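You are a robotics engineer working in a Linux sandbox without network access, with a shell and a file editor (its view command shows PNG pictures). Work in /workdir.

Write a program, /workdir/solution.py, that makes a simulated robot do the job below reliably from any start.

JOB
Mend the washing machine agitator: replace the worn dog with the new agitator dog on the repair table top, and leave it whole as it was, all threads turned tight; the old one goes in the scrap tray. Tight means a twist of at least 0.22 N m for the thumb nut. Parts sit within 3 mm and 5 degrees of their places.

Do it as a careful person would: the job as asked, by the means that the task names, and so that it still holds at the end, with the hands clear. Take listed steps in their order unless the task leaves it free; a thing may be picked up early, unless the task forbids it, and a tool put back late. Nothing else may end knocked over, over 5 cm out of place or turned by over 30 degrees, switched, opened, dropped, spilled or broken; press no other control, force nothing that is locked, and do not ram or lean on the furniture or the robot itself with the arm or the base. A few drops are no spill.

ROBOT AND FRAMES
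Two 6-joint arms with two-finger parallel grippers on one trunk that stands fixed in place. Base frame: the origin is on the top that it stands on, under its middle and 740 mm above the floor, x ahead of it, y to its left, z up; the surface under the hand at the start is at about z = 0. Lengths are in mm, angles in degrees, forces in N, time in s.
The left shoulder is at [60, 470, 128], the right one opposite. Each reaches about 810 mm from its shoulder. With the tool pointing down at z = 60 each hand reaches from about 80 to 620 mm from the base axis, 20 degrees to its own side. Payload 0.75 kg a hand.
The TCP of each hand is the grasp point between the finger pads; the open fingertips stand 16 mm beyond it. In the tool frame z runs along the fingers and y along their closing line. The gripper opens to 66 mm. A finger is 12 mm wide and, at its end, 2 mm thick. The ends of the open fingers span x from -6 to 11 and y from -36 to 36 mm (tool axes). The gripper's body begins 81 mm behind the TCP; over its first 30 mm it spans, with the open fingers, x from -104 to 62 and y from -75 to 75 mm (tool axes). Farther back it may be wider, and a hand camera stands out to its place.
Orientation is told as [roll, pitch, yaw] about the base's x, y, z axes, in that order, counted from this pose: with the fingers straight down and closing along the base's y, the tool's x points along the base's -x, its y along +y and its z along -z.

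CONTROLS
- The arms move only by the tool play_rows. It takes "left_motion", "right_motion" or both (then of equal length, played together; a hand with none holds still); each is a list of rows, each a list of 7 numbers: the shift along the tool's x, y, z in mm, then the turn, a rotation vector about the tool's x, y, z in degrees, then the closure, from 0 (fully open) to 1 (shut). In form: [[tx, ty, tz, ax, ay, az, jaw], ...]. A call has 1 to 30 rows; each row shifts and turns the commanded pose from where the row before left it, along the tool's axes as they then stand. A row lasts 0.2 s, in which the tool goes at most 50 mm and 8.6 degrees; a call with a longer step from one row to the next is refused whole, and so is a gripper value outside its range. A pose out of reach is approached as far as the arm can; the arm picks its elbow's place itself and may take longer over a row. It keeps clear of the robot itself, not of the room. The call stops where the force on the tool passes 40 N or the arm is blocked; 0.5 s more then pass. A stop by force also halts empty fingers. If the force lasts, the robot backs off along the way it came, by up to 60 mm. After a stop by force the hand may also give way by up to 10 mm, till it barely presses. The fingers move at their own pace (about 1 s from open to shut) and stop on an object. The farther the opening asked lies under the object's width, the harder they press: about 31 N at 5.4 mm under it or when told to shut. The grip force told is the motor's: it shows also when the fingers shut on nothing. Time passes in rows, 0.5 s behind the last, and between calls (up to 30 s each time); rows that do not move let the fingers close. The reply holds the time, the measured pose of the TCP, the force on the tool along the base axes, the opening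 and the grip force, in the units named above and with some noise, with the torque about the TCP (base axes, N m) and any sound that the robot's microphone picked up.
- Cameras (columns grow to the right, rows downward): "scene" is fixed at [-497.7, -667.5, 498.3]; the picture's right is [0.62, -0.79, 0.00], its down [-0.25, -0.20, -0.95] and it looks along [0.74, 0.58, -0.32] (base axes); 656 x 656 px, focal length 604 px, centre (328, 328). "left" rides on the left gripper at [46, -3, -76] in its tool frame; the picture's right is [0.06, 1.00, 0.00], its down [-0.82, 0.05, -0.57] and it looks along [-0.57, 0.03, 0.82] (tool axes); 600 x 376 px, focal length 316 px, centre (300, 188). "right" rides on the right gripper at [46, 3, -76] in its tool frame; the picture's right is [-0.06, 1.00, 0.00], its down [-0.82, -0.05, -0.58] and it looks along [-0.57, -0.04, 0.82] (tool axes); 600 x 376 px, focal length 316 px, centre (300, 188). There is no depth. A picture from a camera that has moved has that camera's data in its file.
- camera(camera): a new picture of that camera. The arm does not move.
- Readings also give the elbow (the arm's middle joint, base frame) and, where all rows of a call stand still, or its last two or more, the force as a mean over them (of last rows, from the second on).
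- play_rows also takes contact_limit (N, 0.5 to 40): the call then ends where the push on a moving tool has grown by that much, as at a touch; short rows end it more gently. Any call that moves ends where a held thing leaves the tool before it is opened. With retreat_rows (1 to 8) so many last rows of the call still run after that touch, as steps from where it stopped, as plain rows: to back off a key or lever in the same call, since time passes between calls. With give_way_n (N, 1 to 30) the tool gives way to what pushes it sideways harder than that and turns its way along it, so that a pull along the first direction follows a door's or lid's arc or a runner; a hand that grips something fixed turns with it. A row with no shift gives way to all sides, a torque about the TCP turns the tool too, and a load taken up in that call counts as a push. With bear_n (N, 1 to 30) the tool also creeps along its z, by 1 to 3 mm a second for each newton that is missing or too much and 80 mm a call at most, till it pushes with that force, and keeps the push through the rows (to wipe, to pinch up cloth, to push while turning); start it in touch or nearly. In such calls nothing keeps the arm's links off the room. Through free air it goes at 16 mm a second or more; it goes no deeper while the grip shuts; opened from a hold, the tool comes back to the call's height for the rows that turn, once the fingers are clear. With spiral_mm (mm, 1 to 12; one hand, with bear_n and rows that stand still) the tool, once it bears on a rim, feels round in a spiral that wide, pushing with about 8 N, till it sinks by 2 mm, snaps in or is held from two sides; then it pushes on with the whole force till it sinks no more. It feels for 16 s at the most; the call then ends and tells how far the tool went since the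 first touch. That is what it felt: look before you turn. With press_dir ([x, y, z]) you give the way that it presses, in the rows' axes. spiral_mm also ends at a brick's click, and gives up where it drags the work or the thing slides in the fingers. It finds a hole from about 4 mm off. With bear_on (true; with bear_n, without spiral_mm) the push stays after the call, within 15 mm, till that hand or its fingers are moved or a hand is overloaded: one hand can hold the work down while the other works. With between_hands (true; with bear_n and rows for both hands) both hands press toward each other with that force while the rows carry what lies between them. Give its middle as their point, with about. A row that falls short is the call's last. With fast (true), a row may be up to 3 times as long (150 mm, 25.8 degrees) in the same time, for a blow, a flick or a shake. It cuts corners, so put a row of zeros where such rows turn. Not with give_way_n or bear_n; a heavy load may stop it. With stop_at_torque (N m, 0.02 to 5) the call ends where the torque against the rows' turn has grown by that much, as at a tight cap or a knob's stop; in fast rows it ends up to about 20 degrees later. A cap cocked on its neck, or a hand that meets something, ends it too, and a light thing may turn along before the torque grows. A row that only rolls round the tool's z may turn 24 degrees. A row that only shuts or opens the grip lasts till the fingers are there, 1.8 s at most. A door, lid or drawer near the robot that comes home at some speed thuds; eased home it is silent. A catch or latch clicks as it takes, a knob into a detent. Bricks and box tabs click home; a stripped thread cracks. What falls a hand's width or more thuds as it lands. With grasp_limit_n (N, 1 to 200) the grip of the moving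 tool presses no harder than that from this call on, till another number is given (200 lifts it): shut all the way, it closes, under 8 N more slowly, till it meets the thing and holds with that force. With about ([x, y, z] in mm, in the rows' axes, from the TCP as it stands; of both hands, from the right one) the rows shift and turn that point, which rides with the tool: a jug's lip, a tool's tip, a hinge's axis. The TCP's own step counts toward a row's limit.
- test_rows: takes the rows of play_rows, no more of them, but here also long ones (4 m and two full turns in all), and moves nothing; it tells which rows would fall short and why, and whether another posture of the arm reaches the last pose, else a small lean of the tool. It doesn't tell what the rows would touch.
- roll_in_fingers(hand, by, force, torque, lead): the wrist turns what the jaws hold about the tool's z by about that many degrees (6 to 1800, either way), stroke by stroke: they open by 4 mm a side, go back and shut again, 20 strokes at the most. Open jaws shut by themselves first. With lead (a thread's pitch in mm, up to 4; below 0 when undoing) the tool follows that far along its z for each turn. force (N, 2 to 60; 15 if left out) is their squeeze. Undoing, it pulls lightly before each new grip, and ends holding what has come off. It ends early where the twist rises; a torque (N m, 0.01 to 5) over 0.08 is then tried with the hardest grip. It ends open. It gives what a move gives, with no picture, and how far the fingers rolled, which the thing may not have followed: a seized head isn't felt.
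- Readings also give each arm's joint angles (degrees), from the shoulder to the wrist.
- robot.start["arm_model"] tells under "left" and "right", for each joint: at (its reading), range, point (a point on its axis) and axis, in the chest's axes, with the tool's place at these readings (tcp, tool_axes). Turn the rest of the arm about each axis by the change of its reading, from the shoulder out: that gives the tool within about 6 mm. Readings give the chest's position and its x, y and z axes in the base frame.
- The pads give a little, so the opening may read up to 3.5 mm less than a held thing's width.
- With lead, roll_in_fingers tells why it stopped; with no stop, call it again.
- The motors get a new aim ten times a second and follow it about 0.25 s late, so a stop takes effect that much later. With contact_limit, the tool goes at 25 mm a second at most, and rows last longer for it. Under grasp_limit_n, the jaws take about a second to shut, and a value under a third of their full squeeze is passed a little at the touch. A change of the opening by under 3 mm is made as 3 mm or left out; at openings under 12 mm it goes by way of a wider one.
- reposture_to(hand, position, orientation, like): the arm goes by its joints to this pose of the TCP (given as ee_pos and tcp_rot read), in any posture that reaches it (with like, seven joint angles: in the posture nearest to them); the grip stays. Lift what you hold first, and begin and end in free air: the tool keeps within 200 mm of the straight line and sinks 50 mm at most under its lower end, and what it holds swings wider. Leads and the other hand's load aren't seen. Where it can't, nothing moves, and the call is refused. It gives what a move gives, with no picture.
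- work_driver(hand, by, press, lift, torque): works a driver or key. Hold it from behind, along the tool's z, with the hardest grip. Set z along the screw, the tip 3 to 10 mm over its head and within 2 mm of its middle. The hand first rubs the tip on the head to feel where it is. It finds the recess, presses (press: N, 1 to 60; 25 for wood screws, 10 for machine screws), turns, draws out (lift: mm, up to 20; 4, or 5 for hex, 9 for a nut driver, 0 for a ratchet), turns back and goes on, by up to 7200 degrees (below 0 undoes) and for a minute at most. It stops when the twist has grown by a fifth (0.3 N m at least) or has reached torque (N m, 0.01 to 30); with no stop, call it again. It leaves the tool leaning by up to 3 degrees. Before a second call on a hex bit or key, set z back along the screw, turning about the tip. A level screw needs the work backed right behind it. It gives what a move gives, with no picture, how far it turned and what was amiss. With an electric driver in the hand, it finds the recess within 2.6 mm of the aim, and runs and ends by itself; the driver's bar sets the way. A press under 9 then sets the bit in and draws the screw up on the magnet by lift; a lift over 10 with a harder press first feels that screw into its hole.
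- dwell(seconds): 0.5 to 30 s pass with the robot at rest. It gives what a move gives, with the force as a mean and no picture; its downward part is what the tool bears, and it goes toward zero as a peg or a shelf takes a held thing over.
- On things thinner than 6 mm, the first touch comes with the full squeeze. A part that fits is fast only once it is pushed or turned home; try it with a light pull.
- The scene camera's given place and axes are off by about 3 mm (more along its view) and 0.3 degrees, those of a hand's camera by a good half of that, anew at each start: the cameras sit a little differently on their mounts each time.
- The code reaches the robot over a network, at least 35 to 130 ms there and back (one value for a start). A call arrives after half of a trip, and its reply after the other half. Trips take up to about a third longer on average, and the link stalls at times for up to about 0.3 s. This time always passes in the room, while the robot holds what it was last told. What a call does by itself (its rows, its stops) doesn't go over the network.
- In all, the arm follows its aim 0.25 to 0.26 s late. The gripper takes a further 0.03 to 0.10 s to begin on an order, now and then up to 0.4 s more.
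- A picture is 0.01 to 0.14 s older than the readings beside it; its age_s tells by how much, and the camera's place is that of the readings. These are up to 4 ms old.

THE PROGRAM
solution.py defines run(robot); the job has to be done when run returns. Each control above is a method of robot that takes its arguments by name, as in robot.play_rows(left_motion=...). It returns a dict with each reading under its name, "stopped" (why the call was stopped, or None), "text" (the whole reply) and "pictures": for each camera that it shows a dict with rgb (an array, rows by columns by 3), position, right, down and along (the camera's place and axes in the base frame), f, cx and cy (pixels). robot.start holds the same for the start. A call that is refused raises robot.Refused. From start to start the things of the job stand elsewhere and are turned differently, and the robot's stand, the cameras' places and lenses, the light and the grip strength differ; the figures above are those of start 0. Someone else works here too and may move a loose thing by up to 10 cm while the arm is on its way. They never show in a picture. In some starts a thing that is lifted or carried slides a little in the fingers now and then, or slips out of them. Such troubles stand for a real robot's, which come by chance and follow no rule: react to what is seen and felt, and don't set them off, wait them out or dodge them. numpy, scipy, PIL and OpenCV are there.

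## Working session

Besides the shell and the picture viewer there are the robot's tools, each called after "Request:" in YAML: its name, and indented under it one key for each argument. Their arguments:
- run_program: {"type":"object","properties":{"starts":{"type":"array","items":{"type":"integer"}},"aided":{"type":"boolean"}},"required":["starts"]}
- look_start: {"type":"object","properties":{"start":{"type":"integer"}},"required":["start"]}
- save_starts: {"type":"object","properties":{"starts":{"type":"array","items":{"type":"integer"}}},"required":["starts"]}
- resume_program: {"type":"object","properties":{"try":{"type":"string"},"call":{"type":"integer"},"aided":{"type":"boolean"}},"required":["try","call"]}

Start 0 reads:
t: 0.0
left_ee_pos: [300.7, 470.6, 358.5]
left_tcp_rot: [0.1, 0.9, -0.1]
left_force: [-0.5, 0.9, -0.5]
left_torque: [0.02, 0.0, -0.05]
left_finger_gap: 65.9
left_gripper_force: 0.1
left_joint angles: [0.0, -16.5, 0.0, 81.7, -0.1, 115.8, -0.2]
left_elbow: [31.8, 470.1, 433.1]
right_ee_pos: [266.7, -322.9, 364.5]
right_tcp_rot: [-0.5, 0.8, 0.1]
right_force: [-0.1, -0.1, 0.7]
right_torque: [0.0, 0.0, 0.01]
right_finger_gap: 65.9
right_gripper_force: 0.1
right_joint angles: [35.4, -13.7, 0.0, 77.9, 0.1, 116.8, 35.3]
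right_elbow: [50.0, -477.9, 434.1]
chest position: [-0.0, -0.1, 127.9]
chest axes: [[1.0, 0.0004, 0.0], [-0.0004, 1.0, 0.0], [0.0, 0.0, 1.0]]
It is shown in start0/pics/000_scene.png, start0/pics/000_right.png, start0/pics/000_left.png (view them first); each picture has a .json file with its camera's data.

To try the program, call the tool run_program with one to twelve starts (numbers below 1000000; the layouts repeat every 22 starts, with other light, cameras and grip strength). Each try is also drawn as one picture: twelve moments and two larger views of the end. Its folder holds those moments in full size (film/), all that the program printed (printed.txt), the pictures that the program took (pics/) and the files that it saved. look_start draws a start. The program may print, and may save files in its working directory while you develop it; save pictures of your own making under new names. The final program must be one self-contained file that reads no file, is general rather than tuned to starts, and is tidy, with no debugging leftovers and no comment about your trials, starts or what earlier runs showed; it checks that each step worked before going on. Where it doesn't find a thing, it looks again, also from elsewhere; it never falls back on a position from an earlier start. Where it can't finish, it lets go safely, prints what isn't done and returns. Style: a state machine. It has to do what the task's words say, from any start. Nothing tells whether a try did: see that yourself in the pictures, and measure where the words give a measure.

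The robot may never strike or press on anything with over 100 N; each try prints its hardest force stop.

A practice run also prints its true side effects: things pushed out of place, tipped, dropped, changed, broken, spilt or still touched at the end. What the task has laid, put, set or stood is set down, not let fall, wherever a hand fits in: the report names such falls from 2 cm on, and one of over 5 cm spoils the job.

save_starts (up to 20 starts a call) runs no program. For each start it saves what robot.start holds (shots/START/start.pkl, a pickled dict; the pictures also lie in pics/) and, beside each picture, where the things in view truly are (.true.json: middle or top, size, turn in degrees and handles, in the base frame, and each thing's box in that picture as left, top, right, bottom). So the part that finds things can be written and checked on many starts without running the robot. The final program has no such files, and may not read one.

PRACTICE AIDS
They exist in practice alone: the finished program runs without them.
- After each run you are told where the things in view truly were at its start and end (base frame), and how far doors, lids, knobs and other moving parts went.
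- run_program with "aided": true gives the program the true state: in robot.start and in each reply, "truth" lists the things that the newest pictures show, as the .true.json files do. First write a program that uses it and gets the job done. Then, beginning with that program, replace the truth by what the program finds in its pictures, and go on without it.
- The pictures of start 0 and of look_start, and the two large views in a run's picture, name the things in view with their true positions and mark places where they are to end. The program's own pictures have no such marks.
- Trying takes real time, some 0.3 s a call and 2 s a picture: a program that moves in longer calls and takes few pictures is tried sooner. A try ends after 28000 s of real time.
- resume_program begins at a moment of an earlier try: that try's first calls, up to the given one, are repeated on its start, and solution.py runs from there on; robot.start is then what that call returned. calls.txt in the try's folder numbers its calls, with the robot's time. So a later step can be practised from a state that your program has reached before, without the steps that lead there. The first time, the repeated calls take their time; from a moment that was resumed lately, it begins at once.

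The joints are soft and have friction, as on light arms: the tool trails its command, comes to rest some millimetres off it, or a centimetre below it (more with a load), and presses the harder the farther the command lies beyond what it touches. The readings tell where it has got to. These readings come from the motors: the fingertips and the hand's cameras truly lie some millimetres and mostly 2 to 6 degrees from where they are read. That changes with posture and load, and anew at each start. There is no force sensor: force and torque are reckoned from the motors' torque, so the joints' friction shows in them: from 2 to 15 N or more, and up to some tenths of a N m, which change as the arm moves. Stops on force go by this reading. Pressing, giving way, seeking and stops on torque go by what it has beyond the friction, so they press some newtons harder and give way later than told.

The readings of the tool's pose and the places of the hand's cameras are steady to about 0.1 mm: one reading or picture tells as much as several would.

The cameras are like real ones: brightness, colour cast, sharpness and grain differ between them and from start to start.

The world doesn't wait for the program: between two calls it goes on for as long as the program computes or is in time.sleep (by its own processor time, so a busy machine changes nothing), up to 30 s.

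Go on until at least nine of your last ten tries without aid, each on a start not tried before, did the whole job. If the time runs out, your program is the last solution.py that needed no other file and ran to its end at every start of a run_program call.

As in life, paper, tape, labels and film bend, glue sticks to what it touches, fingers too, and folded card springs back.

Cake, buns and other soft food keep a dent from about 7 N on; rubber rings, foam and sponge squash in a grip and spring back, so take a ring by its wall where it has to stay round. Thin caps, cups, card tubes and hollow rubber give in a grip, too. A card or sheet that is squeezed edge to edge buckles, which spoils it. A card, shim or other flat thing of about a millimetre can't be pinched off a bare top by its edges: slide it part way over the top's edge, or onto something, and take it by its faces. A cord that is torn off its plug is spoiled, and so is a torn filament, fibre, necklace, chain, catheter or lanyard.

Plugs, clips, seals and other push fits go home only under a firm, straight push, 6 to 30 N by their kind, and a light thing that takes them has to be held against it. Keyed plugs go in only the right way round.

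```bash
cd /workdir; ls -laR . | head -50; cat start0/pics/*.json; nproc; free -g; python3 -V; pip list 2>/dev/null
```

```text
.:
total 16
drwxr-xr-x  4 agent agent 4096 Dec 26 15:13 .
drwxr-xr-x 22 root  root  4096 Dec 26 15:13 ..
drwxr-xr-x  2 agent agent 4096 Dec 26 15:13 pics
drwxr-xr-x  3 agent agent 4096 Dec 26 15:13 start0

./pics:
total 8
drwxr-xr-x 2 agent agent 4096 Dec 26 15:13 .
drwxr-xr-x 4 agent agent 4096 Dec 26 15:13 ..

./start0:
total 12
drwxr-xr-x 3 agent agent 4096 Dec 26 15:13 .
drwxr-xr-x 4 agent agent 4096 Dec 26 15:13 ..
drwxr-xr-x 2 agent agent 4096 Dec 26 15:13 pics

./start0/pics:
total 1188
drwxr-xr-x 2 agent agent   4096 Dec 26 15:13 .
drwxr-xr-x 3 agent agent   4096 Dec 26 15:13 ..
-rw-r--r-- 1 agent agent    193 Jan  1  1970 000_left.json
-rw-r--r-- 1 agent agent 251080 Jan  1  1970 000_left.png
-rw-r--r-- 1 agent agent    198 Jan  1  1970 000_right.json
-rw-r--r-- 1 agent agent 260642 Jan  1  1970 000_right.png
-rw-r--r-- 1 agent agent    197 Jan  1  1970 000_scene.json
-rw-r--r-- 1 agent agent 676477 Jan  1  1970 000_scene.png
{"position": [255.8, 467.8, 434.9], "right": [-0.0587, 0.9983, 0.0044], "down": [0.826, 0.046, 0.5617], "along": [0.5606, 0.0366, -0.8273], "f": 316.0, "cx": 300.0, "cy": 188.0, "age_s": 0.046}{"position": [222.5, -319.9, 441.3], "right": [0.0587, 0.9982, -0.0088], "down": [0.8248, -0.0436, 0.5637], "along": [0.5623, -0.0404, -0.8259], "f": 316.0, "cx": 300.0, "cy": 188.0, "age_s": 0.047}{"position": [-497.7, -667.5, 498.3], "right": [0.6178, -0.7864, 0.0], "down": [-0.2541, -0.1996, -0.9464], "along": [0.7442, 0.5846, -0.3231], "f": 604.5, "cx": 328.0, "cy": 328.0, "age_s": 0.059}2
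               total        used        free      shared  buff/cache   available
Mem:               3           0           3           0           0           3
Swap:              0           0           0
Python 3.13.15
```

View /workdir/start0/pics/000_scene.png

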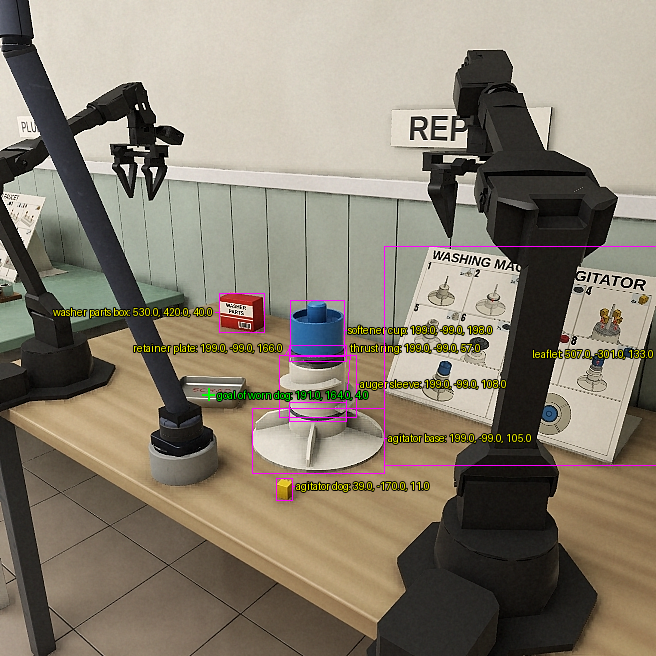

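View /workdir/start0/pics/000_right.png

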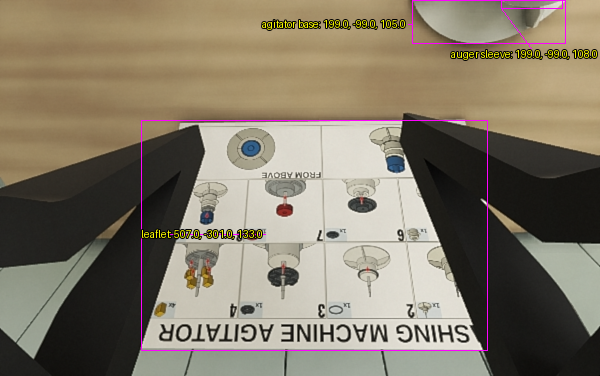

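View /workdir/start0/pics/000_left.png

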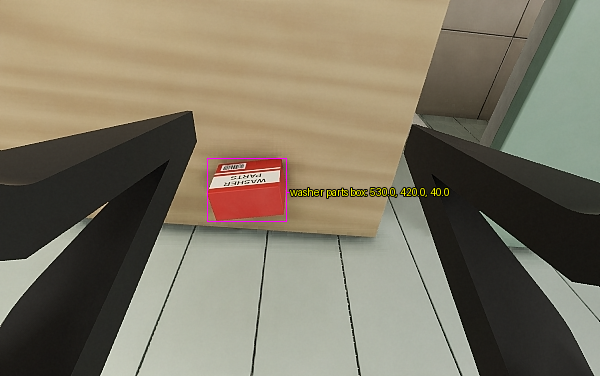

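Request:
save_starts:
  starts: [0,1,2,3,4,5,6,7,8,9,10,11,12,13,14,15,16,17,18,19]

```text
shots/0: start.pkl, pics/000_scene.true.json, pics/000_right.true.json, pics/000_left.true.json
shots/1: start.pkl, pics/000_scene.true.json, pics/000_right.true.json, pics/000_left.true.json
shots/2: start.pkl, pics/000_scene.true.json, pics/000_right.true.json, pics/000_left.true.json
shots/3: start.pkl, pics/000_scene.true.json, pics/000_right.true.json, pics/000_left.true.json
shots/4: start.pkl, pics/000_scene.true.json, pics/000_right.true.json, pics/000_left.true.json
shots/5: start.pkl, pics/000_scene.true.json, pics/000_right.true.json, pics/000_left.true.json
shots/6: start.pkl, pics/000_scene.true.json, pics/000_right.true.json, pics/000_left.true.json
shots/7: start.pkl, pics/000_scene.true.json, pics/000_right.true.json, pics/000_left.true.json
shots/8: start.pkl, pics/000_scene.true.json, pics/000_right.true.json, pics/000_left.true.json
shots/9: start.pkl, pics/000_scene.true.json, pics/000_right.true.json, pics/000_left.true.json
shots/10: start.pkl, pics/000_scene.true.json, pics/000_right.true.json, pics/000_left.true.json
shots/11: start.pkl, pics/000_scene.true.json, pics/000_right.true.json, pics/000_left.true.json
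shots/12: start.pkl, pics/000_scene.true.json, pics/000_right.true.json, pics/000_left.true.json
shots/13: start.pkl, pics/000_scene.true.json, pics/000_right.true.json, pics/000_left.true.json
shots/14: start.pkl, pics/000_scene.true.json, pics/000_right.true.json, pics/000_left.true.json
shots/15: start.pkl, pics/000_scene.true.json, pics/000_right.true.json, pics/000_left.true.json
shots/16: start.pkl, pics/000_scene.true.json, pics/000_right.true.json, pics/000_left.true.json
shots/17: start.pkl, pics/000_scene.true.json, pics/000_right.true.json, pics/000_left.true.json
shots/18: start.pkl, pics/000_scene.true.json, pics/000_right.true.json, pics/000_left.true.json
shots/19: start.pkl, pics/000_scene.true.json, pics/000_right.true.json, pics/000_left.true.json
```

Request:
save_starts:
  starts: [20,21]

```text
shots/20: start.pkl, pics/000_scene.true.json, pics/000_right.true.json, pics/000_left.true.json
shots/21: start.pkl, pics/000_scene.true.json, pics/000_right.true.json, pics/000_left.true.json
```

```bash
cd /workdir; ls -R shots/0; cat shots/0/pics/000_scene.true.json; echo; python3 -c "
import pickle
d=pickle.load(open('shots/0/start.pkl','rb'))
for k,v in d.items():
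    if k=='pictures':
        for c,p in v.items(): print(c,{a:(b if a!='rgb' else b.shape) for a,b in p.items()})
    else: print(k,':',v)
"
```

```text
shots/0:
pics
start.pkl

shots/0/pics:
000_left.json
000_left.png
000_left.true.json
000_right.json
000_right.png
000_right.true.json
000_scene.json
000_scene.png
000_scene.true.json
{"time_s": 0.0, "things": [{"name": "agitator base", "centre": [199.0, -99.0, 105.0], "size": [220.0, 220.0, 210.0], "yaw": -104.0, "tilt": 0, "foot_top_z": [0.0, 210.0], "box": [252, 408, 384, 473]}, {"name": "thrust ring", "centre": [199.0, -99.0, 57.0], "size": [96.0, 96.0, 5.0], "yaw": -104.0, "tilt": 0, "foot_top_z": [55.0, 60.0], "box": [289, 402, 346, 421]}, {"name": "agitator dog", "centre": [39.0, -170.0, 11.0], "size": [16.0, 18.0, 22.0], "yaw": 13.0, "tilt": 0, "foot_top_z": [0.0, 22.0], "box": [276, 478, 292, 500]}, {"name": "auger sleeve", "centre": [199.0, -99.0, 108.0], "size": [124.0, 124.0, 96.0], "yaw": -104.0, "tilt": 0, "foot_top_z": [60.0, 156.0], "box": [279, 355, 356, 417]}, {"name": "retainer plate", "centre": [199.0, -99.0, 166.0], "size": [90.0, 90.0, 20.0], "yaw": -104.0, "tilt": 0, "foot_top_z": [156.0, 176.0], "box": [289, 345, 346, 361]}, {"name": "softener cup", "centre": [199.0, -99.0, 198.0], "size": [84.0, 84.0, 73.0], "yaw": -104.0, "tilt": 0, "foot_top_z": [161.0, 234.0], "box": [290, 300, 344, 356]}, {"name": "scrap", "top": [191.0, 164.0, 4.0], "size": [124.0, 94.0], "yaw": -56.0}, {"name": "leaflet", "centre": [507.0, -301.0, 133.0], "size": [420.0, 193.0, 265.0], "yaw": -91.0, "tilt": 0, "foot_top_z": [0.0, 265.0], "box": [384, 246, 656, 465]}, {"name": "washer parts box", "centre": [530.0, 420.0, 40.0], "size": [100.0, 50.0, 80.0], "yaw": -78.0, "tilt": 0, "foot_top_z": [0.0, 80.0], "box": [219, 293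, 264, 332]}]}
stopped : None
text : t: 0.0
left_ee_pos: [300.7, 470.6, 358.5]
left_tcp_rot: [0.1, 0.9, -0.1]
left_force: [-0.5, 0.9, -0.5]
left_torque: [0.02, 0.0, -0.05]
left_finger_gap: 65.9
left_gripper_force: 0.1
left_joint angles: [0.0, -16.5, 0.0, 81.7, -0.1, 115.8, -0.2]
left_elbow: [31.8, 470.1, 433.1]
right_ee_pos: [266.7, -322.9, 364.5]
right_tcp_rot: [-0.5, 0.8, 0.1]
right_force: [-0.1, -0.1, 0.7]
right_torque: [0.0, 0.0, 0.01]
right_finger_gap: 65.9
right_gripper_force: 0.1
right_joint angles: [35.4, -13.7, 0.0, 77.9, 0.1, 116.8, 35.3]
right_elbow: [50.0, -477.9, 434.1]
chest position: [-0.0, -0.1, 127.9]
chest axes: [[1.0, 0.0004, 0.0], [-0.0004, 1.0, 0.0], [0.0, 0.0, 1.0]]
t : 0.0
left_ee_pos : [300.7, 470.6, 358.5]
left_tcp_rot : [0.1, 0.9, -0.1]
left_force : [-0.5, 0.9, -0.5]
left_torque : [0.02, 0.0, -0.05]
left_finger_gap : 65.9
left_gripper_force : 0.1
left_joint angles : [0.0, -16.5, 0.0, 81.7, -0.1, 115.8, -0.2]
left_elbow : [31.8, 470.1, 433.1]
right_ee_pos : [266.7, -322.9, 364.5]
right_tcp_rot : [-0.5, 0.8, 0.1]
right_force : [-0.1, -0.1, 0.7]
right_torque : [0.0, 0.0, 0.01]
right_finger_gap : 65.9
right_gripper_force : 0.1
right_joint angles : [35.4, -13.7, 0.0, 77.9, 0.1, 116.8, 35.3]
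right_elbow : [50.0, -477.9, 434.1]
chest position : [-0.0, -0.1, 127.9]
chest axes : [[1.0, 0.0004, 0.0], [-0.0004, 1.0, 0.0], [0.0, 0.0, 1.0]]
scene {'position': array([-497.7, -667.5,  498.3]), 'right': array([ 0.6178, -0.7864,  0.    ]), 'down': array([-0.2541, -0.1996, -0.9464]), 'along': array([ 0.7442,  0.5846, -0.3231]), 'f': 604.5, 'cx': 328.0, 'cy': 328.0, 'age_s': 0.059, 'rgb': (656, 656, 3)}
right {'position': array([ 222.5, -319.9,  441.3]), 'right': array([ 0.0587,  0.9982, -0.0088]), 'down': array([ 0.8248, -0.0436,  0.5637]), 'along': array([ 0.5623, -0.0404, -0.8259]), 'f': 316.0, 'cx': 300.0, 'cy': 188.0, 'age_s': 0.047, 'rgb': (376, 600, 3)}
left {'position': array([255.8, 467.8, 434.9]), 'right': array([-0.0587,  0.9983,  0.0044]), 'down': array([0.826 , 0.046 , 0.5617]), 'along': array([ 0.5606,  0.0366, -0.8273]), 'f': 316.0, 'cx': 300.0, 'cy': 188.0, 'age_s': 0.046, 'rgb': (376, 600, 3)}
arm_model : {'left': {'at': [-0.04, -16.51, 0.0, 81.73, -0.11, 115.76, -0.21], 'range': [[-175.0, 175.0], [-104.0, 70.0], [0.0, 0.0], [2.0, 178.0], [-175.0, 175.0], [-105.0, 126.0], [-175.0, 175.0]], 'point': [[60.0, 470.0, -48.0], [60.0, 470.0, 0.0], [60.0, 470.0, 0.0], [31.8, 470.0, 304.6], [213.4, 470.1, 388.4], [304.2, 470.2, 430.3], [302.4, 470.3, 325.6]], 'axis': [[0.0, 0.0, -1.0], [-0.0007, 1.0, 0.0], [0.0, 0.0, 0.0], [-0.0007, 1.0, 0.0], [-0.9079, -0.0006, -0.4192], [-0.0015, 1.0, 0.0017], [0.017, -0.0017, 0.9999]], 'slides': [False, False, False, False, False, False, False], 'tcp': [300.9, 470.5, 230.6], 'tool_axes': [[-0.9999, 0.0014, 0.0162], [0.0014, 1.0, 0.0017], [-0.0162, 0.0017, -0.9999]]}, 'right': {'at': [35.38, -13.68, 0.0, 77.92, 0.05, 116.76, 35.3], 'range': [[-175.0, 175.0], [-104.0, 70.0], [0.0, 0.0], [2.0, 178.0], [-175.0, 175.0], [-105.0, 126.0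], [-175.0, 175.0]], 'point': [[60.0, -470.0, -48.0], [60.0, -470.0, 0.0], [60.0, -470.0, 0.0], [49.3, -477.6, 305.6], [196.2, -373.3, 392.5], [269.6, -321.1, 436.0], [268.1, -322.1, 331.3]], 'axis': [[0.0, 0.0, 1.0], [-0.5791, 0.8153, 0.0], [0.0, 0.0, 0.0], [-0.5791, 0.8153, 0.0], [0.7343, 0.5215, 0.4346], [-0.5794, 0.8151, 0.0008], [-0.0148, -0.0095, -0.9998]], 'slides': [False, False, False, False, False, False, False], 'tcp': [266.7, -323.0, 236.3], 'tool_axes': [[-0.9999, -0.001, 0.014], [-0.0011, 1.0, -0.0095], [-0.014, -0.0095, -0.9999]]}}
```

```bash
cd /workdir; python3 -c "
import json,pickle
for s in range(22):
    d=pickle.load(open(f'shots/{s}/start.pkl','rb'))
    print('==',s,d['left_ee_pos'],d['right_ee_pos'],d['pictures']['scene']['position'],d['pictures']['scene']['f'],d['pictures']['right']['f'],d['pictures']['left']['f'], d['chest position'])
    t=json.load(open(f'shots/{s}/pics/000_scene.true.json'))
    tt=t if isinstance(t,list) else t.get('things',t)
    for o in tt: print('   ',{k:v for k,v in o.items() if k not in('box',)})
" | head -150; python3 -c "
import numpy,scipy,cv2,PIL;print(numpy.__version__,scipy.__version__,cv2.__version__,PIL.__version__)
try:
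    import matplotlib; print('mpl')
except Exception as e: print(e)"
```

```text
== 0 [300.7, 470.6, 358.5] [266.7, -322.9, 364.5] [-497.7 -667.5  498.3] 604.5 316.0 316.0 [-0.0, -0.1, 127.9]
    {'name': 'agitator base', 'centre': [199.0, -99.0, 105.0], 'size': [220.0, 220.0, 210.0], 'yaw': -104.0, 'tilt': 0, 'foot_top_z': [0.0, 210.0]}
    {'name': 'thrust ring', 'centre': [199.0, -99.0, 57.0], 'size': [96.0, 96.0, 5.0], 'yaw': -104.0, 'tilt': 0, 'foot_top_z': [55.0, 60.0]}
    {'name': 'agitator dog', 'centre': [39.0, -170.0, 11.0], 'size': [16.0, 18.0, 22.0], 'yaw': 13.0, 'tilt': 0, 'foot_top_z': [0.0, 22.0]}
    {'name': 'auger sleeve', 'centre': [199.0, -99.0, 108.0], 'size': [124.0, 124.0, 96.0], 'yaw': -104.0, 'tilt': 0, 'foot_top_z': [60.0, 156.0]}
    {'name': 'retainer plate', 'centre': [199.0, -99.0, 166.0], 'size': [90.0, 90.0, 20.0], 'yaw': -104.0, 'tilt': 0, 'foot_top_z': [156.0, 176.0]}
    {'name': 'softener cup', 'centre': [199.0, -99.0, 198.0], 'size': [84.0, 84.0, 73.0], 'yaw': -104.0, 'tilt': 0, 'foot_top_z': [161.0, 234.0]}
    {'name': 'scrap', 'top': [191.0, 164.0, 4.0], 'size': [124.0, 94.0], 'yaw': -56.0}
    {'name': 'leaflet', 'centre': [507.0, -301.0, 133.0], 'size': [420.0, 193.0, 265.0], 'yaw': -91.0, 'tilt': 0, 'foot_top_z': [0.0, 265.0]}
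    {'name': 'washer parts box', 'centre': [530.0, 420.0, 40.0], 'size': [100.0, 50.0, 80.0], 'yaw': -78.0, 'tilt': 0, 'foot_top_z': [0.0, 80.0]}
== 1 [344.3, 401.0, 333.1] [300.2, -470.2, 324.0] [-1493.2  1019.1  1468.3] 901.2 316.0 316.0 [-0.1, 0.2, 128.1]
    {'name': 'agitator base', 'centre': [142.0, 231.0, 105.0], 'size': [220.0, 220.0, 210.0], 'yaw': -90.0, 'tilt': 0, 'foot_top_z': [0.0, 210.0]}
    {'name': 'thrust ring', 'centre': [142.0, 231.0, 57.0], 'size': [96.0, 96.0, 5.0], 'yaw': -90.0, 'tilt': 0, 'foot_top_z': [55.0, 60.0]}
    {'name': 'auger sleeve', 'centre': [142.0, 231.0, 108.0], 'size': [124.0, 124.0, 96.0], 'yaw': -90.0, 'tilt': 0, 'foot_top_z': [60.0, 156.0]}
    {'name': 'retainer plate', 'centre': [142.0, 231.0, 166.0], 'size': [90.0, 90.0, 20.0], 'yaw': -90.0, 'tilt': 0, 'foot_top_z': [156.0, 176.0]}
    {'name': 'softener cup', 'centre': [142.0, 231.0, 198.0], 'size': [84.0, 84.0, 73.0], 'yaw': -90.0, 'tilt': 0, 'foot_top_z': [161.0, 234.0]}
    {'name': 'scrap', 'top': [253.0, 484.0, 4.0], 'size': [124.0, 94.0], 'yaw': -64.0}
    {'name': 'scrap tray', 'centre': [253.0, 484.0, 11.0], 'size': [130.0, 100.0, 22.0], 'yaw': -64.0, 'tilt': 0, 'foot_top_z': [0.0, 22.0]}
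    {'name': 'leaflet', 'centre': [411.0, -129.0, 133.0], 'size': [420.0, 193.0, 265.0], 'yaw': -75.0, 'tilt': 0, 'foot_top_z': [0.0, 265.0]}
== 2 [300.3, 471.2, 326.9] [312.9, -469.2, 333.1] [ -483.6 -1021.6   532.5] 618.9 316.0 316.0 [-0.1, 0.2, 127.9]
    {'name': 'agitator base', 'centre': [86.0, -255.0, 105.0], 'size': [220.0, 220.0, 210.0], 'yaw': -90.0, 'tilt': 0, 'foot_top_z': [0.0, 210.0]}
    {'name': 'thrust ring', 'centre': [86.0, -255.0, 57.0], 'size': [96.0, 96.0, 5.0], 'yaw': -90.0, 'tilt': 0, 'foot_top_z': [55.0, 60.0]}
    {'name': 'agitator dog', 'centre': [237.0, -472.0, 11.0], 'size': [16.0, 18.0, 22.0], 'yaw': 92.0, 'tilt': 0, 'foot_top_z': [0.0, 22.0]}
    {'name': 'auger sleeve', 'centre': [86.0, -255.0, 108.0], 'size': [124.0, 124.0, 96.0], 'yaw': -90.0, 'tilt': 0, 'foot_top_z': [60.0, 156.0]}
    {'name': 'retainer plate', 'centre': [86.0, -255.0, 166.0], 'size': [90.0, 90.0, 20.0], 'yaw': -90.0, 'tilt': 0, 'foot_top_z': [156.0, 176.0]}
    {'name': 'softener cup', 'centre': [86.0, -255.0, 198.0], 'size': [84.0, 84.0, 73.0], 'yaw': -90.0, 'tilt': 0, 'foot_top_z': [161.0, 234.0]}
    {'name': 'scrap', 'top': [129.0, 3.0, 4.0], 'size': [124.0, 94.0], 'yaw': -93.0}
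    {'name': 'leaflet', 'centre': [395.0, -541.0, 133.0], 'size': [420.0, 193.0, 265.0], 'yaw': -80.0, 'tilt': 0, 'foot_top_z': [0.0, 265.0]}
    {'name': 'washer parts box', 'centre': [480.0, 320.0, 40.0], 'size': [100.0, 50.0, 80.0], 'yaw': -78.0, 'tilt': 0, 'foot_top_z': [0.0, 80.0]}
== 3 [257.0, 331.2, 367.4] [300.4, -469.4, 324.0] [-262.3  860.7  799.2] 691.8 316.0 316.0 [-0.2, -0.0, 128.0]
    {'name': 'agitator base', 'centre': [103.0, 222.0, 105.0], 'size': [220.0, 220.0, 210.0], 'yaw': -113.0, 'tilt': 0, 'foot_top_z': [0.0, 210.0]}
    {'name': 'thrust ring', 'centre': [103.0, 222.0, 57.0], 'size': [96.0, 96.0, 5.0], 'yaw': -113.0, 'tilt': 0, 'foot_top_z': [55.0, 60.0]}
    {'name': 'agitator dog', 'centre': [271.0, -76.0, 11.0], 'size': [16.0, 18.0, 22.0], 'yaw': -169.0, 'tilt': 0, 'foot_top_z': [0.0, 22.0]}
    {'name': 'auger sleeve', 'centre': [103.0, 222.0, 108.0], 'size': [124.0, 124.0, 96.0], 'yaw': -113.0, 'tilt': 0, 'foot_top_z': [60.0, 156.0]}
    {'name': 'retainer plate', 'centre': [103.0, 222.0, 166.0], 'size': [90.0, 90.0, 20.0], 'yaw': -113.0, 'tilt': 0, 'foot_top_z': [156.0, 176.0]}
    {'name': 'softener cup', 'centre': [103.0, 222.0, 198.0], 'size': [84.0, 84.0, 73.0], 'yaw': -113.0, 'tilt': 0, 'foot_top_z': [161.0, 234.0]}
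    {'name': 'scrap', 'top': [260.0, 537.0, 4.0], 'size': [124.0, 94.0], 'yaw': -111.0}
    {'name': 'leaflet', 'centre': [420.0, -197.0, 133.0], 'size': [420.0, 193.0, 265.0], 'yaw': -97.0, 'tilt': 0, 'foot_top_z': [0.0, 265.0]}
    {'name': 'scrap tray', 'centre': [260.0, 537.0, 11.0], 'size': [130.0, 100.0, 22.0], 'yaw': -111.0, 'tilt': 0, 'foot_top_z': [0.0, 22.0]}
== 4 [300.3, 469.0, 327.0] [326.1, -493.9, 332.4] [-365.5  532.7  972.4] 839.3 316.0 316.0 [0.1, -0.0, 127.9]
    {'name': 'agitator base', 'centre': [131.0, -230.0, 105.0], 'size': [220.0, 220.0, 210.0], 'yaw': -128.0, 'tilt': 0, 'foot_top_z': [0.0, 210.0]}
    {'name': 'thrust ring', 'centre': [131.0, -230.0, 57.0], 'size': [96.0, 96.0, 5.0], 'yaw': -128.0, 'tilt': 0, 'foot_top_z': [55.0, 60.0]}
    {'name': 'auger sleeve', 'centre': [131.0, -230.0, 108.0], 'size': [124.0, 124.0, 96.0], 'yaw': -128.0, 'tilt': 0, 'foot_top_z': [60.0, 156.0]}
    {'name': 'retainer plate', 'centre': [131.0, -230.0, 166.0], 'size': [90.0, 90.0, 20.0], 'yaw': -128.0, 'tilt': 0, 'foot_top_z': [156.0, 176.0]}
    {'name': 'softener cup', 'centre': [131.0, -230.0, 198.0], 'size': [84.0, 84.0, 73.0], 'yaw': -128.0, 'tilt': 0, 'foot_top_z': [161.0, 234.0]}
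    {'name': 'scrap', 'top': [146.0, 127.0, 4.0], 'size': [124.0, 94.0], 'yaw': -123.0}
    {'name': 'leaflet', 'centre': [441.0, -528.0, 133.0], 'size': [420.0, 193.0, 265.0], 'yaw': -92.0, 'tilt': 0, 'foot_top_z': [0.0, 265.0]}
    {'name': 'washer parts box', 'centre': [530.0, 320.0, 40.0], 'size': [100.0, 50.0, 80.0], 'yaw': -78.0, 'tilt': 0, 'foot_top_z': [0.0, 80.0]}
== 5 [300.0, 469.4, 327.0] [351.9, -482.3, 333.1] [ -508.7 -1036.6  1222.1] 890.0 316.0 316.0 [-0.0, 0.1, 127.8]
    {'name': 'agitator base', 'centre': [107.0, -213.0, 105.0], 'size': [220.0, 220.0, 210.0], 'yaw': -58.0, 'tilt': 0, 'foot_top_z': [0.0, 210.0]}
    {'name': 'thrust ring', 'centre': [107.0, -213.0, 57.0], 'size': [96.0, 96.0, 5.0], 'yaw': -58.0, 'tilt': 0, 'foot_top_z': [55.0, 60.0]}
    {'name': 'agitator dog', 'centre': [270.0, -486.0, 11.0], 'size': [16.0, 18.0, 22.0], 'yaw': -122.0, 'tilt': 0, 'foot_top_z': [0.0, 22.0]}
    {'name': 'auger sleeve', 'centre': [107.0, -213.0, 108.0], 'size': [124.0, 124.0, 96.0], 'yaw': -58.0, 'tilt': 0, 'foot_top_z': [60.0, 156.0]}
    {'name': 'retainer plate', 'centre': [107.0, -213.0, 166.0], 'size': [90.0, 90.0, 20.0], 'yaw': -58.0, 'tilt': 0, 'foot_top_z': [156.0, 176.0]}
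    {'name': 'softener cup', 'centre': [107.0, -213.0, 198.0], 'size': [84.0, 84.0, 73.0], 'yaw': -58.0, 'tilt': 0, 'foot_top_z': [161.0, 234.0]}
    {'name': 'scrap', 'top': [204.0, 95.0, 4.0], 'size': [124.0, 94.0], 'yaw': -87.0}
    {'name': 'leaflet', 'centre': [440.0, -599.0, 133.0], 'size': [420.0, 193.0, 265.0], 'yaw': -90.0, 'tilt': 0, 'foot_top_z': [0.0, 265.0]}
    {'name': 'washer parts box', 'centre': [530.0, 320.0, 40.0], 'size': [100.0, 50.0, 80.0], 'yaw': -78.0, 'tilt': 0, 'foot_top_z': [0.0, 80.0]}
== 6 [272.0, 101.2, 330.8] [268.5, -106.6, 330.3] [-232.8  696.2  450.7] 819.1 316.0 316.0 [0.1, -0.2, 128.1]
    {'name': 'agitator base', 'centre': [249.0, 17.0, 105.0], 'size': [220.0, 220.0, 210.0], 'yaw': -87.0, 'tilt': 0, 'foot_top_z': [0.0, 210.0]}
    {'name': 'thrust ring', 'centre': [249.0, 17.0, 57.0], 'size': [96.0, 96.0, 5.0], 'yaw': -87.0, 'tilt': 0, 'foot_top_z': [55.0, 60.0]}
    {'name': 'agitator dog', 'centre': [158.0, -273.0, 11.0], 'size': [16.0, 18.0, 22.0], 'yaw': 50.0, 'tilt': 0, 'foot_top_z': [0.0, 22.0]}
    {'name': 'auger sleeve', 'centre': [249.0, 17.0, 108.0], 'size': [124.0, 124.0, 96.0], 'yaw': -87.0, 'tilt': 0, 'foot_top_z': [60.0, 156.0]}
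    {'name': 'retainer plate', 'centre': [249.0, 17.0, 166.0], 'size': [90.0, 90.0, 20.0], 'yaw': -87.0, 'tilt': 0, 'foot_top_z': [156.0, 176.0]}
    {'name': 'softener cup', 'centre': [249.0, 17.0, 198.0], 'size': [84.0, 84.0, 73.0], 'yaw': -87.0, 'tilt': 0, 'foot_top_z': [161.0, 234.0]}
    {'name': 'scrap', 'top': [371.0, 261.0, 4.0], 'size': [124.0, 94.0], 'yaw': -129.0}
    {'name': 'leaflet', 'centre': [409.0, -355.0, 133.0], 'size': [420.0, 193.0, 265.0], 'yaw': -90.0, 'tilt': 0, 'foot_top_z': [0.0, 265.0]}
    {'name': 'scrap tray', 'centre': [371.0, 261.0, 11.0], 'size': [130.0, 100.0, 22.0], 'yaw': -129.0, 'tilt': 0, 'foot_top_z': [0.0, 22.0]}
== 7 [290.3, 302.7, 332.9] [300.2, -470.0, 324.4] [-234.5 -586.6  914. ] 571.3 316.0 316.0 [-0.0, -0.1, 128.0]
    {'name': 'agitator base', 'centre': [203.0, 244.0, 105.0], 'size': [220.0, 220.0, 210.0], 'yaw': -55.0, 'tilt': 0, 'foot_top_z': [0.0, 210.0]}
    {'name': 'thrust ring', 'centre': [203.0, 244.0, 57.0], 'size': [96.0, 96.0, 5.0], 'yaw': -55.0, 'tilt': 0, 'foot_top_z': [55.0, 60.0]}
    {'name': 'agitator dog', 'centre': [212.0, -98.0, 11.0], 'size': [16.0, 18.0, 22.0], 'yaw': 154.0, 'tilt': 0, 'foot_top_z': [0.0, 22.0]}
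    {'name': 'auger sleeve', 'centre': [203.0, 244.0, 108.0], 'size': [124.0, 124.0, 96.0], 'yaw': -55.0, 'tilt': 0, 'foot_top_z': [60.0, 156.0]}
    {'name': 'retainer plate', 'centre': [203.0, 244.0, 166.0], 'size': [90.0, 90.0, 20.0], 'yaw': -55.0, 'tilt': 0, 'foot_top_z': [156.0, 176.0]}
    {'name': 'softener cup', 'centre': [203.0, 244.0, 198.0], 'size': [84.0, 84.0, 73.0], 'yaw': -55.0, 'tilt': 0, 'foot_top_z': [161.0, 234.0]}
    {'name': 'scrap', 'top': [270.0, 486.0, 4.0], 'size': [124.0, 94.0], 'yaw': -80.0}
    {'name': 'scrap tray', 'centre': [270.0, 486.0, 11.0], 'size': [130.0, 100.0, 22.0], 'yaw': -80.0, 'tilt': 0, 'foot_top_z': [0.0, 22.0]}
    {'name': 'leaflet', 'centre': [429.0, -154.0, 133.0], 'size': [420.0, 193.0, 265.0], 'yaw': -98.0, 'tilt': 0, 'foot_top_z': [0.0, 265.0]}
== 8 [281.2, 388.9, 333.3] [300.3, -469.9, 324.4] [-418.6  782.6  447.9] 769.0 316.0 316.0 [0.0, -0.0, 128.1]
    {'name': 'agitator base', 'centre': [166.0, 186.0, 105.0], 'size': [220.0, 220.0, 210.0], 'yaw': -106.0, 'tilt': 0, 'foot_top_z': [0.0, 210.0]}
    {'name': 'thrust ring', 'centre': [166.0, 186.0, 57.0], 'size': [96.0, 96.0, 5.0], 'yaw': -106.0, 'tilt': 0, 'foot_top_z': [55.0, 60.0]}
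    {'name': 'agitator dog', 'centre': [140.0, 11.0, 11.0], 'size': [16.0, 18.0, 22.0], 'yaw': 71.0, 'tilt': 0, 'foot_top_z': [0.0, 22.0]}
    {'name': 'auger sleeve', 'centre': [166.0, 186.0, 108.0], 'size': [124.0, 124.0, 96.0], 'yaw': -106.0, 'tilt': 0, 'foot_top_z': [60.0, 156.0]}
    {'name': 'retainer plate', 'centre': [166.0, 186.0, 166.0], 'size': [90.0, 90.0, 20.0], 'yaw': -106.0, 'tilt': 0, 'foot_top_z': [156.0, 176.0]}
    {'name': 'softener cup', 'centre': [166.0, 186.0, 198.0], 'size': [84.0, 84.0, 73.0], 'yaw': -106.0, 'tilt': 0, 'foot_top_z': [161.0, 234.0]}
    {'name': 'scrap', 'top': [364.0, 425.0, 4.0], 'size': [124.0, 94.0], 'yaw': -63.0}
    {'name': 'scrap tray', 'centre': [364.0, 425.0, 11.0], 'size': [130.0, 100.0, 22.0], 'yaw': -63.0, 'tilt': 0, 'foot_top_z': [0.0, 22.0]}
== 9 [300.3, 469.6, 325.8] [281.0, -310.8, 332.7] [-298.8  572.7  918.6] 861.8 316.0 316.0 [0.0, -0.0, 128.0]
    {'name': 'agitator base', 'centre': [197.0, -115.0, 105.0], 'size': [220.0, 220.0, 210.0], 'yaw': -95.0, 'tilt': 0, 'foot_top_z': [0.0, 210.0]}
    {'name': 'thrust ring', 'centre': [197.0, -115.0, 57.0], 'size': [96.0, 96.0, 5.0], 'yaw': -95.0, 'tilt': 0, 'foot_top_z': [55.0, 60.0]}
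    {'name': 'agitator dog', 'centre': [200.0, -362.0, 11.0], 'size': [16.0, 18.0, 22.0], 'yaw': -146.0, 'tilt': 0, 'foot_top_z': [0.0, 22.0]}
    {'name': 'auger sleeve', 'centre': [197.0, -115.0, 108.0], 'size': [124.0, 124.0, 96.0], 'yaw': -95.0, 'tilt': 0, 'foot_top_z': [60.0, 156.0]}
    {'name': 'retainer plate', 'centre': [197.0, -115.0, 166.0], 'size': [90.0, 90.0, 20.0], 'yaw': -95.0, 'tilt': 0, 'foot_top_z': [156.0, 176.0]}
    {'name': 'softener cup', 'centre': [197.0, -115.0, 198.0], 'size': [84.0, 84.0, 73.0], 'yaw': -95.0, 'tilt': 0, 'foot_top_z': [161.0, 234.0]}
    {'name': 'scrap', 'top': [212.0, 225.0, 4.0], 'size': [124.0, 94.0], 'yaw': -107.0}
    {'name': 'leaflet', 'centre': [443.0, -407.0, 133.0], 'size': [420.0, 193.0, 265.0], 'yaw': -87.0, 'tilt': 0, 'foot_top_z': [0.0, 265.0]}
    {'name': 'washer parts box', 'centre': [530.0, 420.0, 40.0], 'size': [100.0, 50.0, 80.0], 'yaw': -78.0, 'tilt': 0, 'foot_top_z': [0.0, 80.0]}
    {'name': 'scrap tray', 'centre': [212.0, 225.0, 11.0], 'size': [130.0, 100.0, 22.0], 'yaw': -107.0, 'tilt': 0, 'foot_top_z': [0.0, 22.0]}
== 10 [287.2, 400.3, 332.6] [300.2, -469.6, 324.0] [-204.  -665.1  839.1] 607.1 316.0 316.0 [-0.1, -0.0, 127.9]
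    {'name': 'agitator base', 'centre': [204.0, 224.0, 105.0], 'size': [220.0, 220.0, 210.0], 'yaw': -54.0, 'tilt': 0, 'foot_top_z': [0.0, 210.0]}
    {'name': 'thrust ring', 'centre': [204.0, 224.0, 57.0], 'size': [96.0, 96.0, 5.0], 'yaw': -54.0, 'tilt': 0, 'foot_top_z': [55.0, 60.0]}
    {'name': 'agitator dog', 'centre': [171.0, -53.0, 11.0], 'size': [16.0, 18.0, 22.0], 'yaw': -124.0, 'tilt': 0, 'foot_top_z': [0.0, 22.0]}
    {'name': 'auger sleeve', 'centre': [204.0, 224.0, 108.0], 'size': [124.0, 124.0, 96.0], 'yaw': -54.0, 'tilt': 0, 'foot_top_z': [60.0, 156.0]}
    {'name': 'retainer plate', 'centre': [204.0, 224.0, 166.0], 'size': [90.0, 90.0, 20.0], 'yaw': -54.0, 'tilt': 0, 'foot_top_z': [156.0, 176.0]}
    {'name': 'softener cup', 'centre': [204.0, 224.0, 198.0], 'size': [84.0, 84.0, 73.0], 'yaw': -54.0, 'tilt': 0, 'foot_top_z': [161.0, 234.0]}
    {'name': 'scrap', 'top': [279.0, 531.0, 4.0], 'size': [124.0, 94.0], 'yaw': -90.0}
    {'name': 'scrap tray', 'centre': [279.0, 531.0, 11.0], 'size': [130.0, 100.0, 22.0], 'yaw': -90.0, 'tilt': 0, 'foot_top_z': [0.0, 22.0]}
== 11 [306.4, 414.7, 332.5] [300.2, -469.5, 324.1] [-1021.1  1015.2  1114.7] 901.2 316.0 316.0 [0.1, 0.0, 128.0]
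    {'name': 'agitator base', 'centre': [77.0, 231.0, 105.0], 'size': [220.0, 220.0, 210.0], 'yaw': -143.0, 'tilt': 0, 'foot_top_z': [0.0, 210.0]}
    {'name': 'thrust ring', 'centre': [77.0, 231.0, 57.0], 'size': [96.0, 96.0, 5.0], 'yaw': -143.0, 'tilt': 0, 'foot_top_z': [55.0, 60.0]}
    {'name': 'agitator dog', 'centre': [217.0, -67.0, 11.0], 'size': [16.0, 18.0, 22.0], 'yaw': 102.0, 'tilt': 0, 'foot_top_z': [0.0, 22.0]}
    {'name': 'auger sleeve', 'centre': [77.0, 231.0, 108.0], 'size': [124.0, 124.0, 96.0], 'yaw': -143.0, 'tilt': 0, 'foot_top_z': [60.0, 156.0]}
    {'name': 'retainer plate', 'centre': [77.0, 231.0, 166.0], 'size': [90.0, 90.0, 20.0], 'yaw': -143.0, 'tilt': 0, 'foot_top_z': [156.0, 176.0]}
    {'name': 'softener cup', 'centre': [77.0, 231.0, 198.0], 'size': [84.0, 84.0, 73.0], 'yaw': -143.0, 'tilt': 0, 'foot_top_z': [161.0, 234.0]}
    {'name': 'scrap', 'top': [239.0, 477.0, 4.0], 'size': [124.0, 94.0], 'yaw': -87.0}
    {'name': 'scrap tray', 'centre': [239.0, 477.0, 11.0], 'size': [130.0, 100.0, 22.0], 'yaw': -87.0, 'tilt': 0, 'foot_top_z': [0.0, 22.0]}
    {'name': 'leaflet', 'centre': [472.0, -136.0, 133.0], 'size': [420.0, 193.0, 265.0], 'yaw': -73.0, 'tilt': 0, 'foot_top_z': [0.0, 265.0]}
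== 12 [257.0, 134.3, 331.1] [276.4, -83.4, 329.9] [-359.8  676.1  509.8] 901.2 316.0 316.0 [-0.1, -0.1, 127.9]
    {'name': 'agitator base', 'centre': [195.0, 7.0, 105.0], 'size': [220.0, 220.0, 210.0], 'yaw': -106.0, 'tilt': 0, 'foot_top_z': [0.0, 210.0]}
    {'name': 'thrust ring', 'centre': [195.0, 7.0, 57.0], 'size': [96.0, 96.0, 5.0], 'yaw': -106.0, 'tilt': 0, 'foot_top_z': [55.0, 60.0]}
    {'name': 'agitator dog', 'centre': [235.0, -280.0, 11.0], 'size': [16.0, 18.0, 22.0], 'yaw': 149.0, 'tilt': 0, 'foot_top_z': [0.0, 22.0]}
    {'name': 'auger sleeve', 'centre': [195.0, 7.0, 108.0], 'size': [124.0, 124.0, 96.0], 'yaw': -106.0, 'tilt': 0, 'foot_top_z': [60.0, 156.0]}
    {'name': 'retainer plate', 'centre': [195.0, 7.0, 166.0], 'size': [90.0, 90.0, 20.0], 'yaw': -106.0, 'tilt': 0, 'foot_top_z': [156.0, 176.0]}
    {'name': 'softener cup', 'centre': [195.0, 7.0, 198.0], 'size': [84.0, 84.0, 73.0], 'yaw': -106.0, 'tilt': 0, 'foot_top_z': [161.0, 234.0]}
    {'name': 'scrap', 'top': [313.0, 289.0, 4.0], 'size': [124.0, 94.0], 'yaw': -83.0}
    {'name': 'scrap tray', 'centre': [313.0, 289.0, 11.0], 'size': [130.0, 100.0, 22.0], 'yaw': -83.0, 'tilt': 0, 'foot_top_z': [0.0, 22.0]}
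    {'name': 'leaflet', 'centre': [448.0, -371.0, 133.0], 'size': [420.0, 193.0, 265.0], 'yaw': -91.0, 'tilt': 0, 'foot_top_z': [0.0, 265.0]}
== 13 [300.0, 470.0, 328.5] [271.2, -320.1, 332.8] [-110.2  -33.5  645.4] 298.7 316.0 316.0 [0.1, -0.1, 128.0]
    {'name': 'agitator base', 'centre': [131.0, -220.0, 105.0], 'size': [220.0, 220.0, 210.0], 'yaw': -118.0, 'tilt': 0, 'foot_top_z': [0.0, 210.0]}
    {'name': 'thrust ring', 'centre': [131.0, -220.0, 57.0], 'size': [96.0, 96.0, 5.0], 'yaw': -118.0, 'tilt': 0, 'foot_top_z': [55.0, 60.0]}
    {'name': 'agitator dog', 'centre': [240.0, -414.0, 11.0], 'size': [16.0, 18.0, 22.0], 'yaw': -165.0, 'tilt': 0, 'foot_top_z': [0.0, 22.0]}
    {'name': 'auger sleeve', 'centre': [131.0, -220.0, 108.0], 'size': [124.0, 124.0, 96.0], 'yaw': -118.0, 'tilt': 0, 'foot_top_z': [60.0, 156.0]}
    {'name': 'retainer plate', 'centre': [131.0, -220.0, 166.0], 'size': [90.0, 90.0, 20.0], 'yaw': -118.0, 'tilt': 0, 'foot_top_z': [156.0, 176.0]}
    {'name': 'softener cup', 'centre': [131.0, -220.0, 198.0], 'size': [84.0, 84.0, 73.0], 'yaw': -118.0, 'tilt': 0, 'foot_top_z': [161.0, 234.0]}
    {'name': 'scrap', 'top': [251.0, 28.0, 4.0], 'size': [124.0, 94.0], 'yaw': -64.0}
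    {'name': 'leaflet', 'centre': [412.0, -406.0, 133.0], 'size': [420.0, 193.0, 265.0], 'yaw': -85.0, 'tilt': 0, 'foot_top_z': [0.0, 265.0]}
    {'name': 'washer parts box', 'centre': [530.0, 320.0, 40.0], 'size': [100.0, 50.0, 80.0], 'yaw': -78.0, 'tilt': 0, 'foot_top_z': [0.0, 80.0]}
== 14 [255.3, 332.6, 359.6] [300.2, -470.4, 323.7] [-632.3 -590.2  583.8] 673.1 316.0 316.0 [0.2, 0.0, 128.1]
    {'name': 'agitator base', 'centre': [91.0, 212.0, 105.0], 'size': [220.0, 220.0, 210.0], 'yaw': -125.0, 'tilt': 0, 'foot_top_z': [0.0, 210.0]}
    {'name': 'thrust ring', 'centre': [91.0, 212.0, 57.0], 'size': [96.0, 96.0, 5.0], 'yaw': -125.0, 'tilt': 0, 'foot_top_z': [55.0, 60.0]}
    {'name': 'agitator dog', 'centre': [161.0, -62.0, 11.0], 'size': [16.0, 18.0, 22.0], 'yaw': -134.0, 'tilt': 0, 'foot_top_z': [0.0, 22.0]}
    {'name': 'auger sleeve', 'centre': [91.0, 212.0, 108.0], 'size': [124.0, 124.0, 96.0], 'yaw': -125.0, 'tilt': 0, 'foot_top_z': [60.0, 156.0]}
    {'name': 'retainer plate', 'centre': [91.0, 212.0, 166.0], 'size': [90.0, 90.0, 20.0], 'yaw': -125.0, 'tilt': 0, 'foot_top_z': [156.0, 176.0]}
    {'name': 'softener cup', 'centre': [91.0, 212.0, 198.0], 'size': [84.0, 84.0, 73.0], 'yaw': -125.0, 'tilt': 0, 'foot_top_z': [161.0, 234.0]}
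    {'name': 'scrap', 'top': [229.0, 458.0, 4.0], 'size': [124.0, 94.0], 'yaw': -96.0}
    {'name': 'leaflet', 'centre': [362.0, -219.0, 133.0], 'size': [420.0, 193.0, 265.0], 'yaw': -104.0, 'tilt': 0, 'foot_top_z': [0.0, 265.0]}
    {'name': 'scrap tray', 'centre': [229.0, 458.0, 11.0], 'size': [130.0, 100.0, 22.0], 'yaw': -96.0, 'tilt': 0, 'foot_top_z': [0.0, 22.0]}
== 15 [300.2, 469.2, 326.5] [298.0, -294.4, 332.4] [-216.6  617.5  916.2] 665.9 316.0 316.0 [-0.2, -0.0, 128.1]
    {'name': 'agitator base', 'centre': [216.0, -103.0, 105.0], 'size': [220.0, 220.0, 210.0], 'yaw': -117.0, 'tilt': 0, 'foot_top_z': [0.0, 210.0]}
    {'name': 'thrust ring', 'centre': [216.0, -103.0, 57.0], 'size': [96.0, 96.0, 5.0], 'yaw': -117.0, 'tilt': 0, 'foot_top_z': [55.0, 60.0]}
2.3.5 1.16.1 4.12.0 12.3.0
No module named 'matplotlib'Exception ignored on flushing sys.stdout:
BrokenPipeError: [Errno 32] Broken pipe
```

```bash
cd /workdir; mkdir -p tools tmp; python3 -c "
import json,pickle,numpy as np
from PIL import Image
for s in range(22):
    d=pickle.load(open(f'shots/{s}/start.pkl','rb'))
    T={}
    for c in ('scene','left','right'):
        for o in json.load(open(f'shots/{s}/pics/000_{c}.true.json'))['things']: T[o['name']]=o
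    def f(n):
        o=T.get(n)
        return None if o is None else ([int(v) for v in o.get('centre',o.get('top'))[:2]],int(o['yaw']))
    print(s,'ag',f('agitator base'),'dog',f('agitator dog'),'scrap',f('scrap'),'leaf',f('leaflet'),'box',f('washer parts box'), [n for n in T if n not in ('agitator base','agitator dog','scrap','leaflet','washer parts box','thrust ring','auger sleeve','retainer plate','softener cup','scrap tray')])
for k in range(2):
    ims=[pickle.load(open(f'shots/{s}/start.pkl','rb'))['pictures']['scene']['rgb'] for s in range(k*12,min(22,k*12+12))]
    while len(ims)<12: ims.append(ims[0]*0)
    m=np.vstack([np.hstack(ims[i*4:i*4+4]) for i in range(3)])
    Image.fromarray(m).resize((2000,1500),Image.LANCZOS).save(f'tmp/m{k}.png')
"
```

```text
0 ag ([199, -99], -104) dog ([39, -170], 13) scrap ([191, 164], -56) leaf ([507, -301], -91) box ([530, 420], -78) []
1 ag ([142, 231], -90) dog None scrap ([253, 484], -64) leaf ([411, -129], -75) box None []
2 ag ([86, -255], -90) dog ([237, -472], 92) scrap ([129, 3], -93) leaf ([395, -541], -80) box ([480, 320], -78) []
3 ag ([103, 222], -113) dog ([271, -76], -169) scrap ([260, 537], -111) leaf ([420, -197], -97) box None []
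4 ag ([131, -230], -128) dog None scrap ([146, 127], -123) leaf ([441, -528], -92) box ([530, 320], -78) []
5 ag ([107, -213], -58) dog ([270, -486], -122) scrap ([204, 95], -87) leaf ([440, -599], -90) box ([530, 320], -78) []
6 ag ([249, 17], -87) dog ([158, -273], 50) scrap ([371, 261], -129) leaf ([409, -355], -90) box None []
7 ag ([203, 244], -55) dog ([212, -98], 154) scrap ([270, 486], -80) leaf ([429, -154], -98) box None []
8 ag ([166, 186], -106) dog ([140, 11], 71) scrap ([364, 425], -63) leaf None box None []
9 ag ([197, -115], -95) dog ([200, -362], -146) scrap ([212, 225], -107) leaf ([443, -407], -87) box ([530, 420], -78) []
10 ag ([204, 224], -54) dog ([171, -53], -124) scrap ([279, 531], -90) leaf None box None []
11 ag ([77, 231], -143) dog ([217, -67], 102) scrap ([239, 477], -87) leaf ([472, -136], -73) box None []
12 ag ([195, 7], -106) dog ([235, -280], 149) scrap ([313, 289], -83) leaf ([448, -371], -91) box None []
13 ag ([131, -220], -118) dog ([240, -414], -165) scrap ([251, 28], -64) leaf ([412, -406], -85) box ([530, 320], -78) []
14 ag ([91, 212], -125) dog ([161, -62], -134) scrap ([229, 458], -96) leaf ([362, -219], -104) box None []
15 ag ([216, -103], -117) dog ([240, -401], 45) scrap ([166, 227], -113) leaf ([390, -488], -95) box ([530, 420], -78) []
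16 ag ([150, 235], -68) dog ([176, -31], 168) scrap ([288, 500], -128) leaf ([392, -224], -75) box None []
17 ag ([83, 201], -91) dog ([178, -128], 33) scrap ([226, 537], -78) leaf ([416, -114], -75) box None []
18 ag ([211, -142], -57) dog ([19, -205], 105) scrap ([299, 141], -84) leaf ([525, -411], -87) box ([530, 420], -78) []
19 ag ([194, -45], -94) dog ([209, -341], 10) scrap ([154, 279], -119) leaf ([482, -334], -102) box ([530, 420], -78) []
20 ag ([152, 211], -109) dog ([279, -5], -3) scrap ([264, 472], -110) leaf ([446, 10], -80) box None []
21 ag ([36, -238], -86) dog ([224, -323], -166) scrap ([230, 105], -101) leaf ([435, -354], -88) box ([480, 370], -78) []
```

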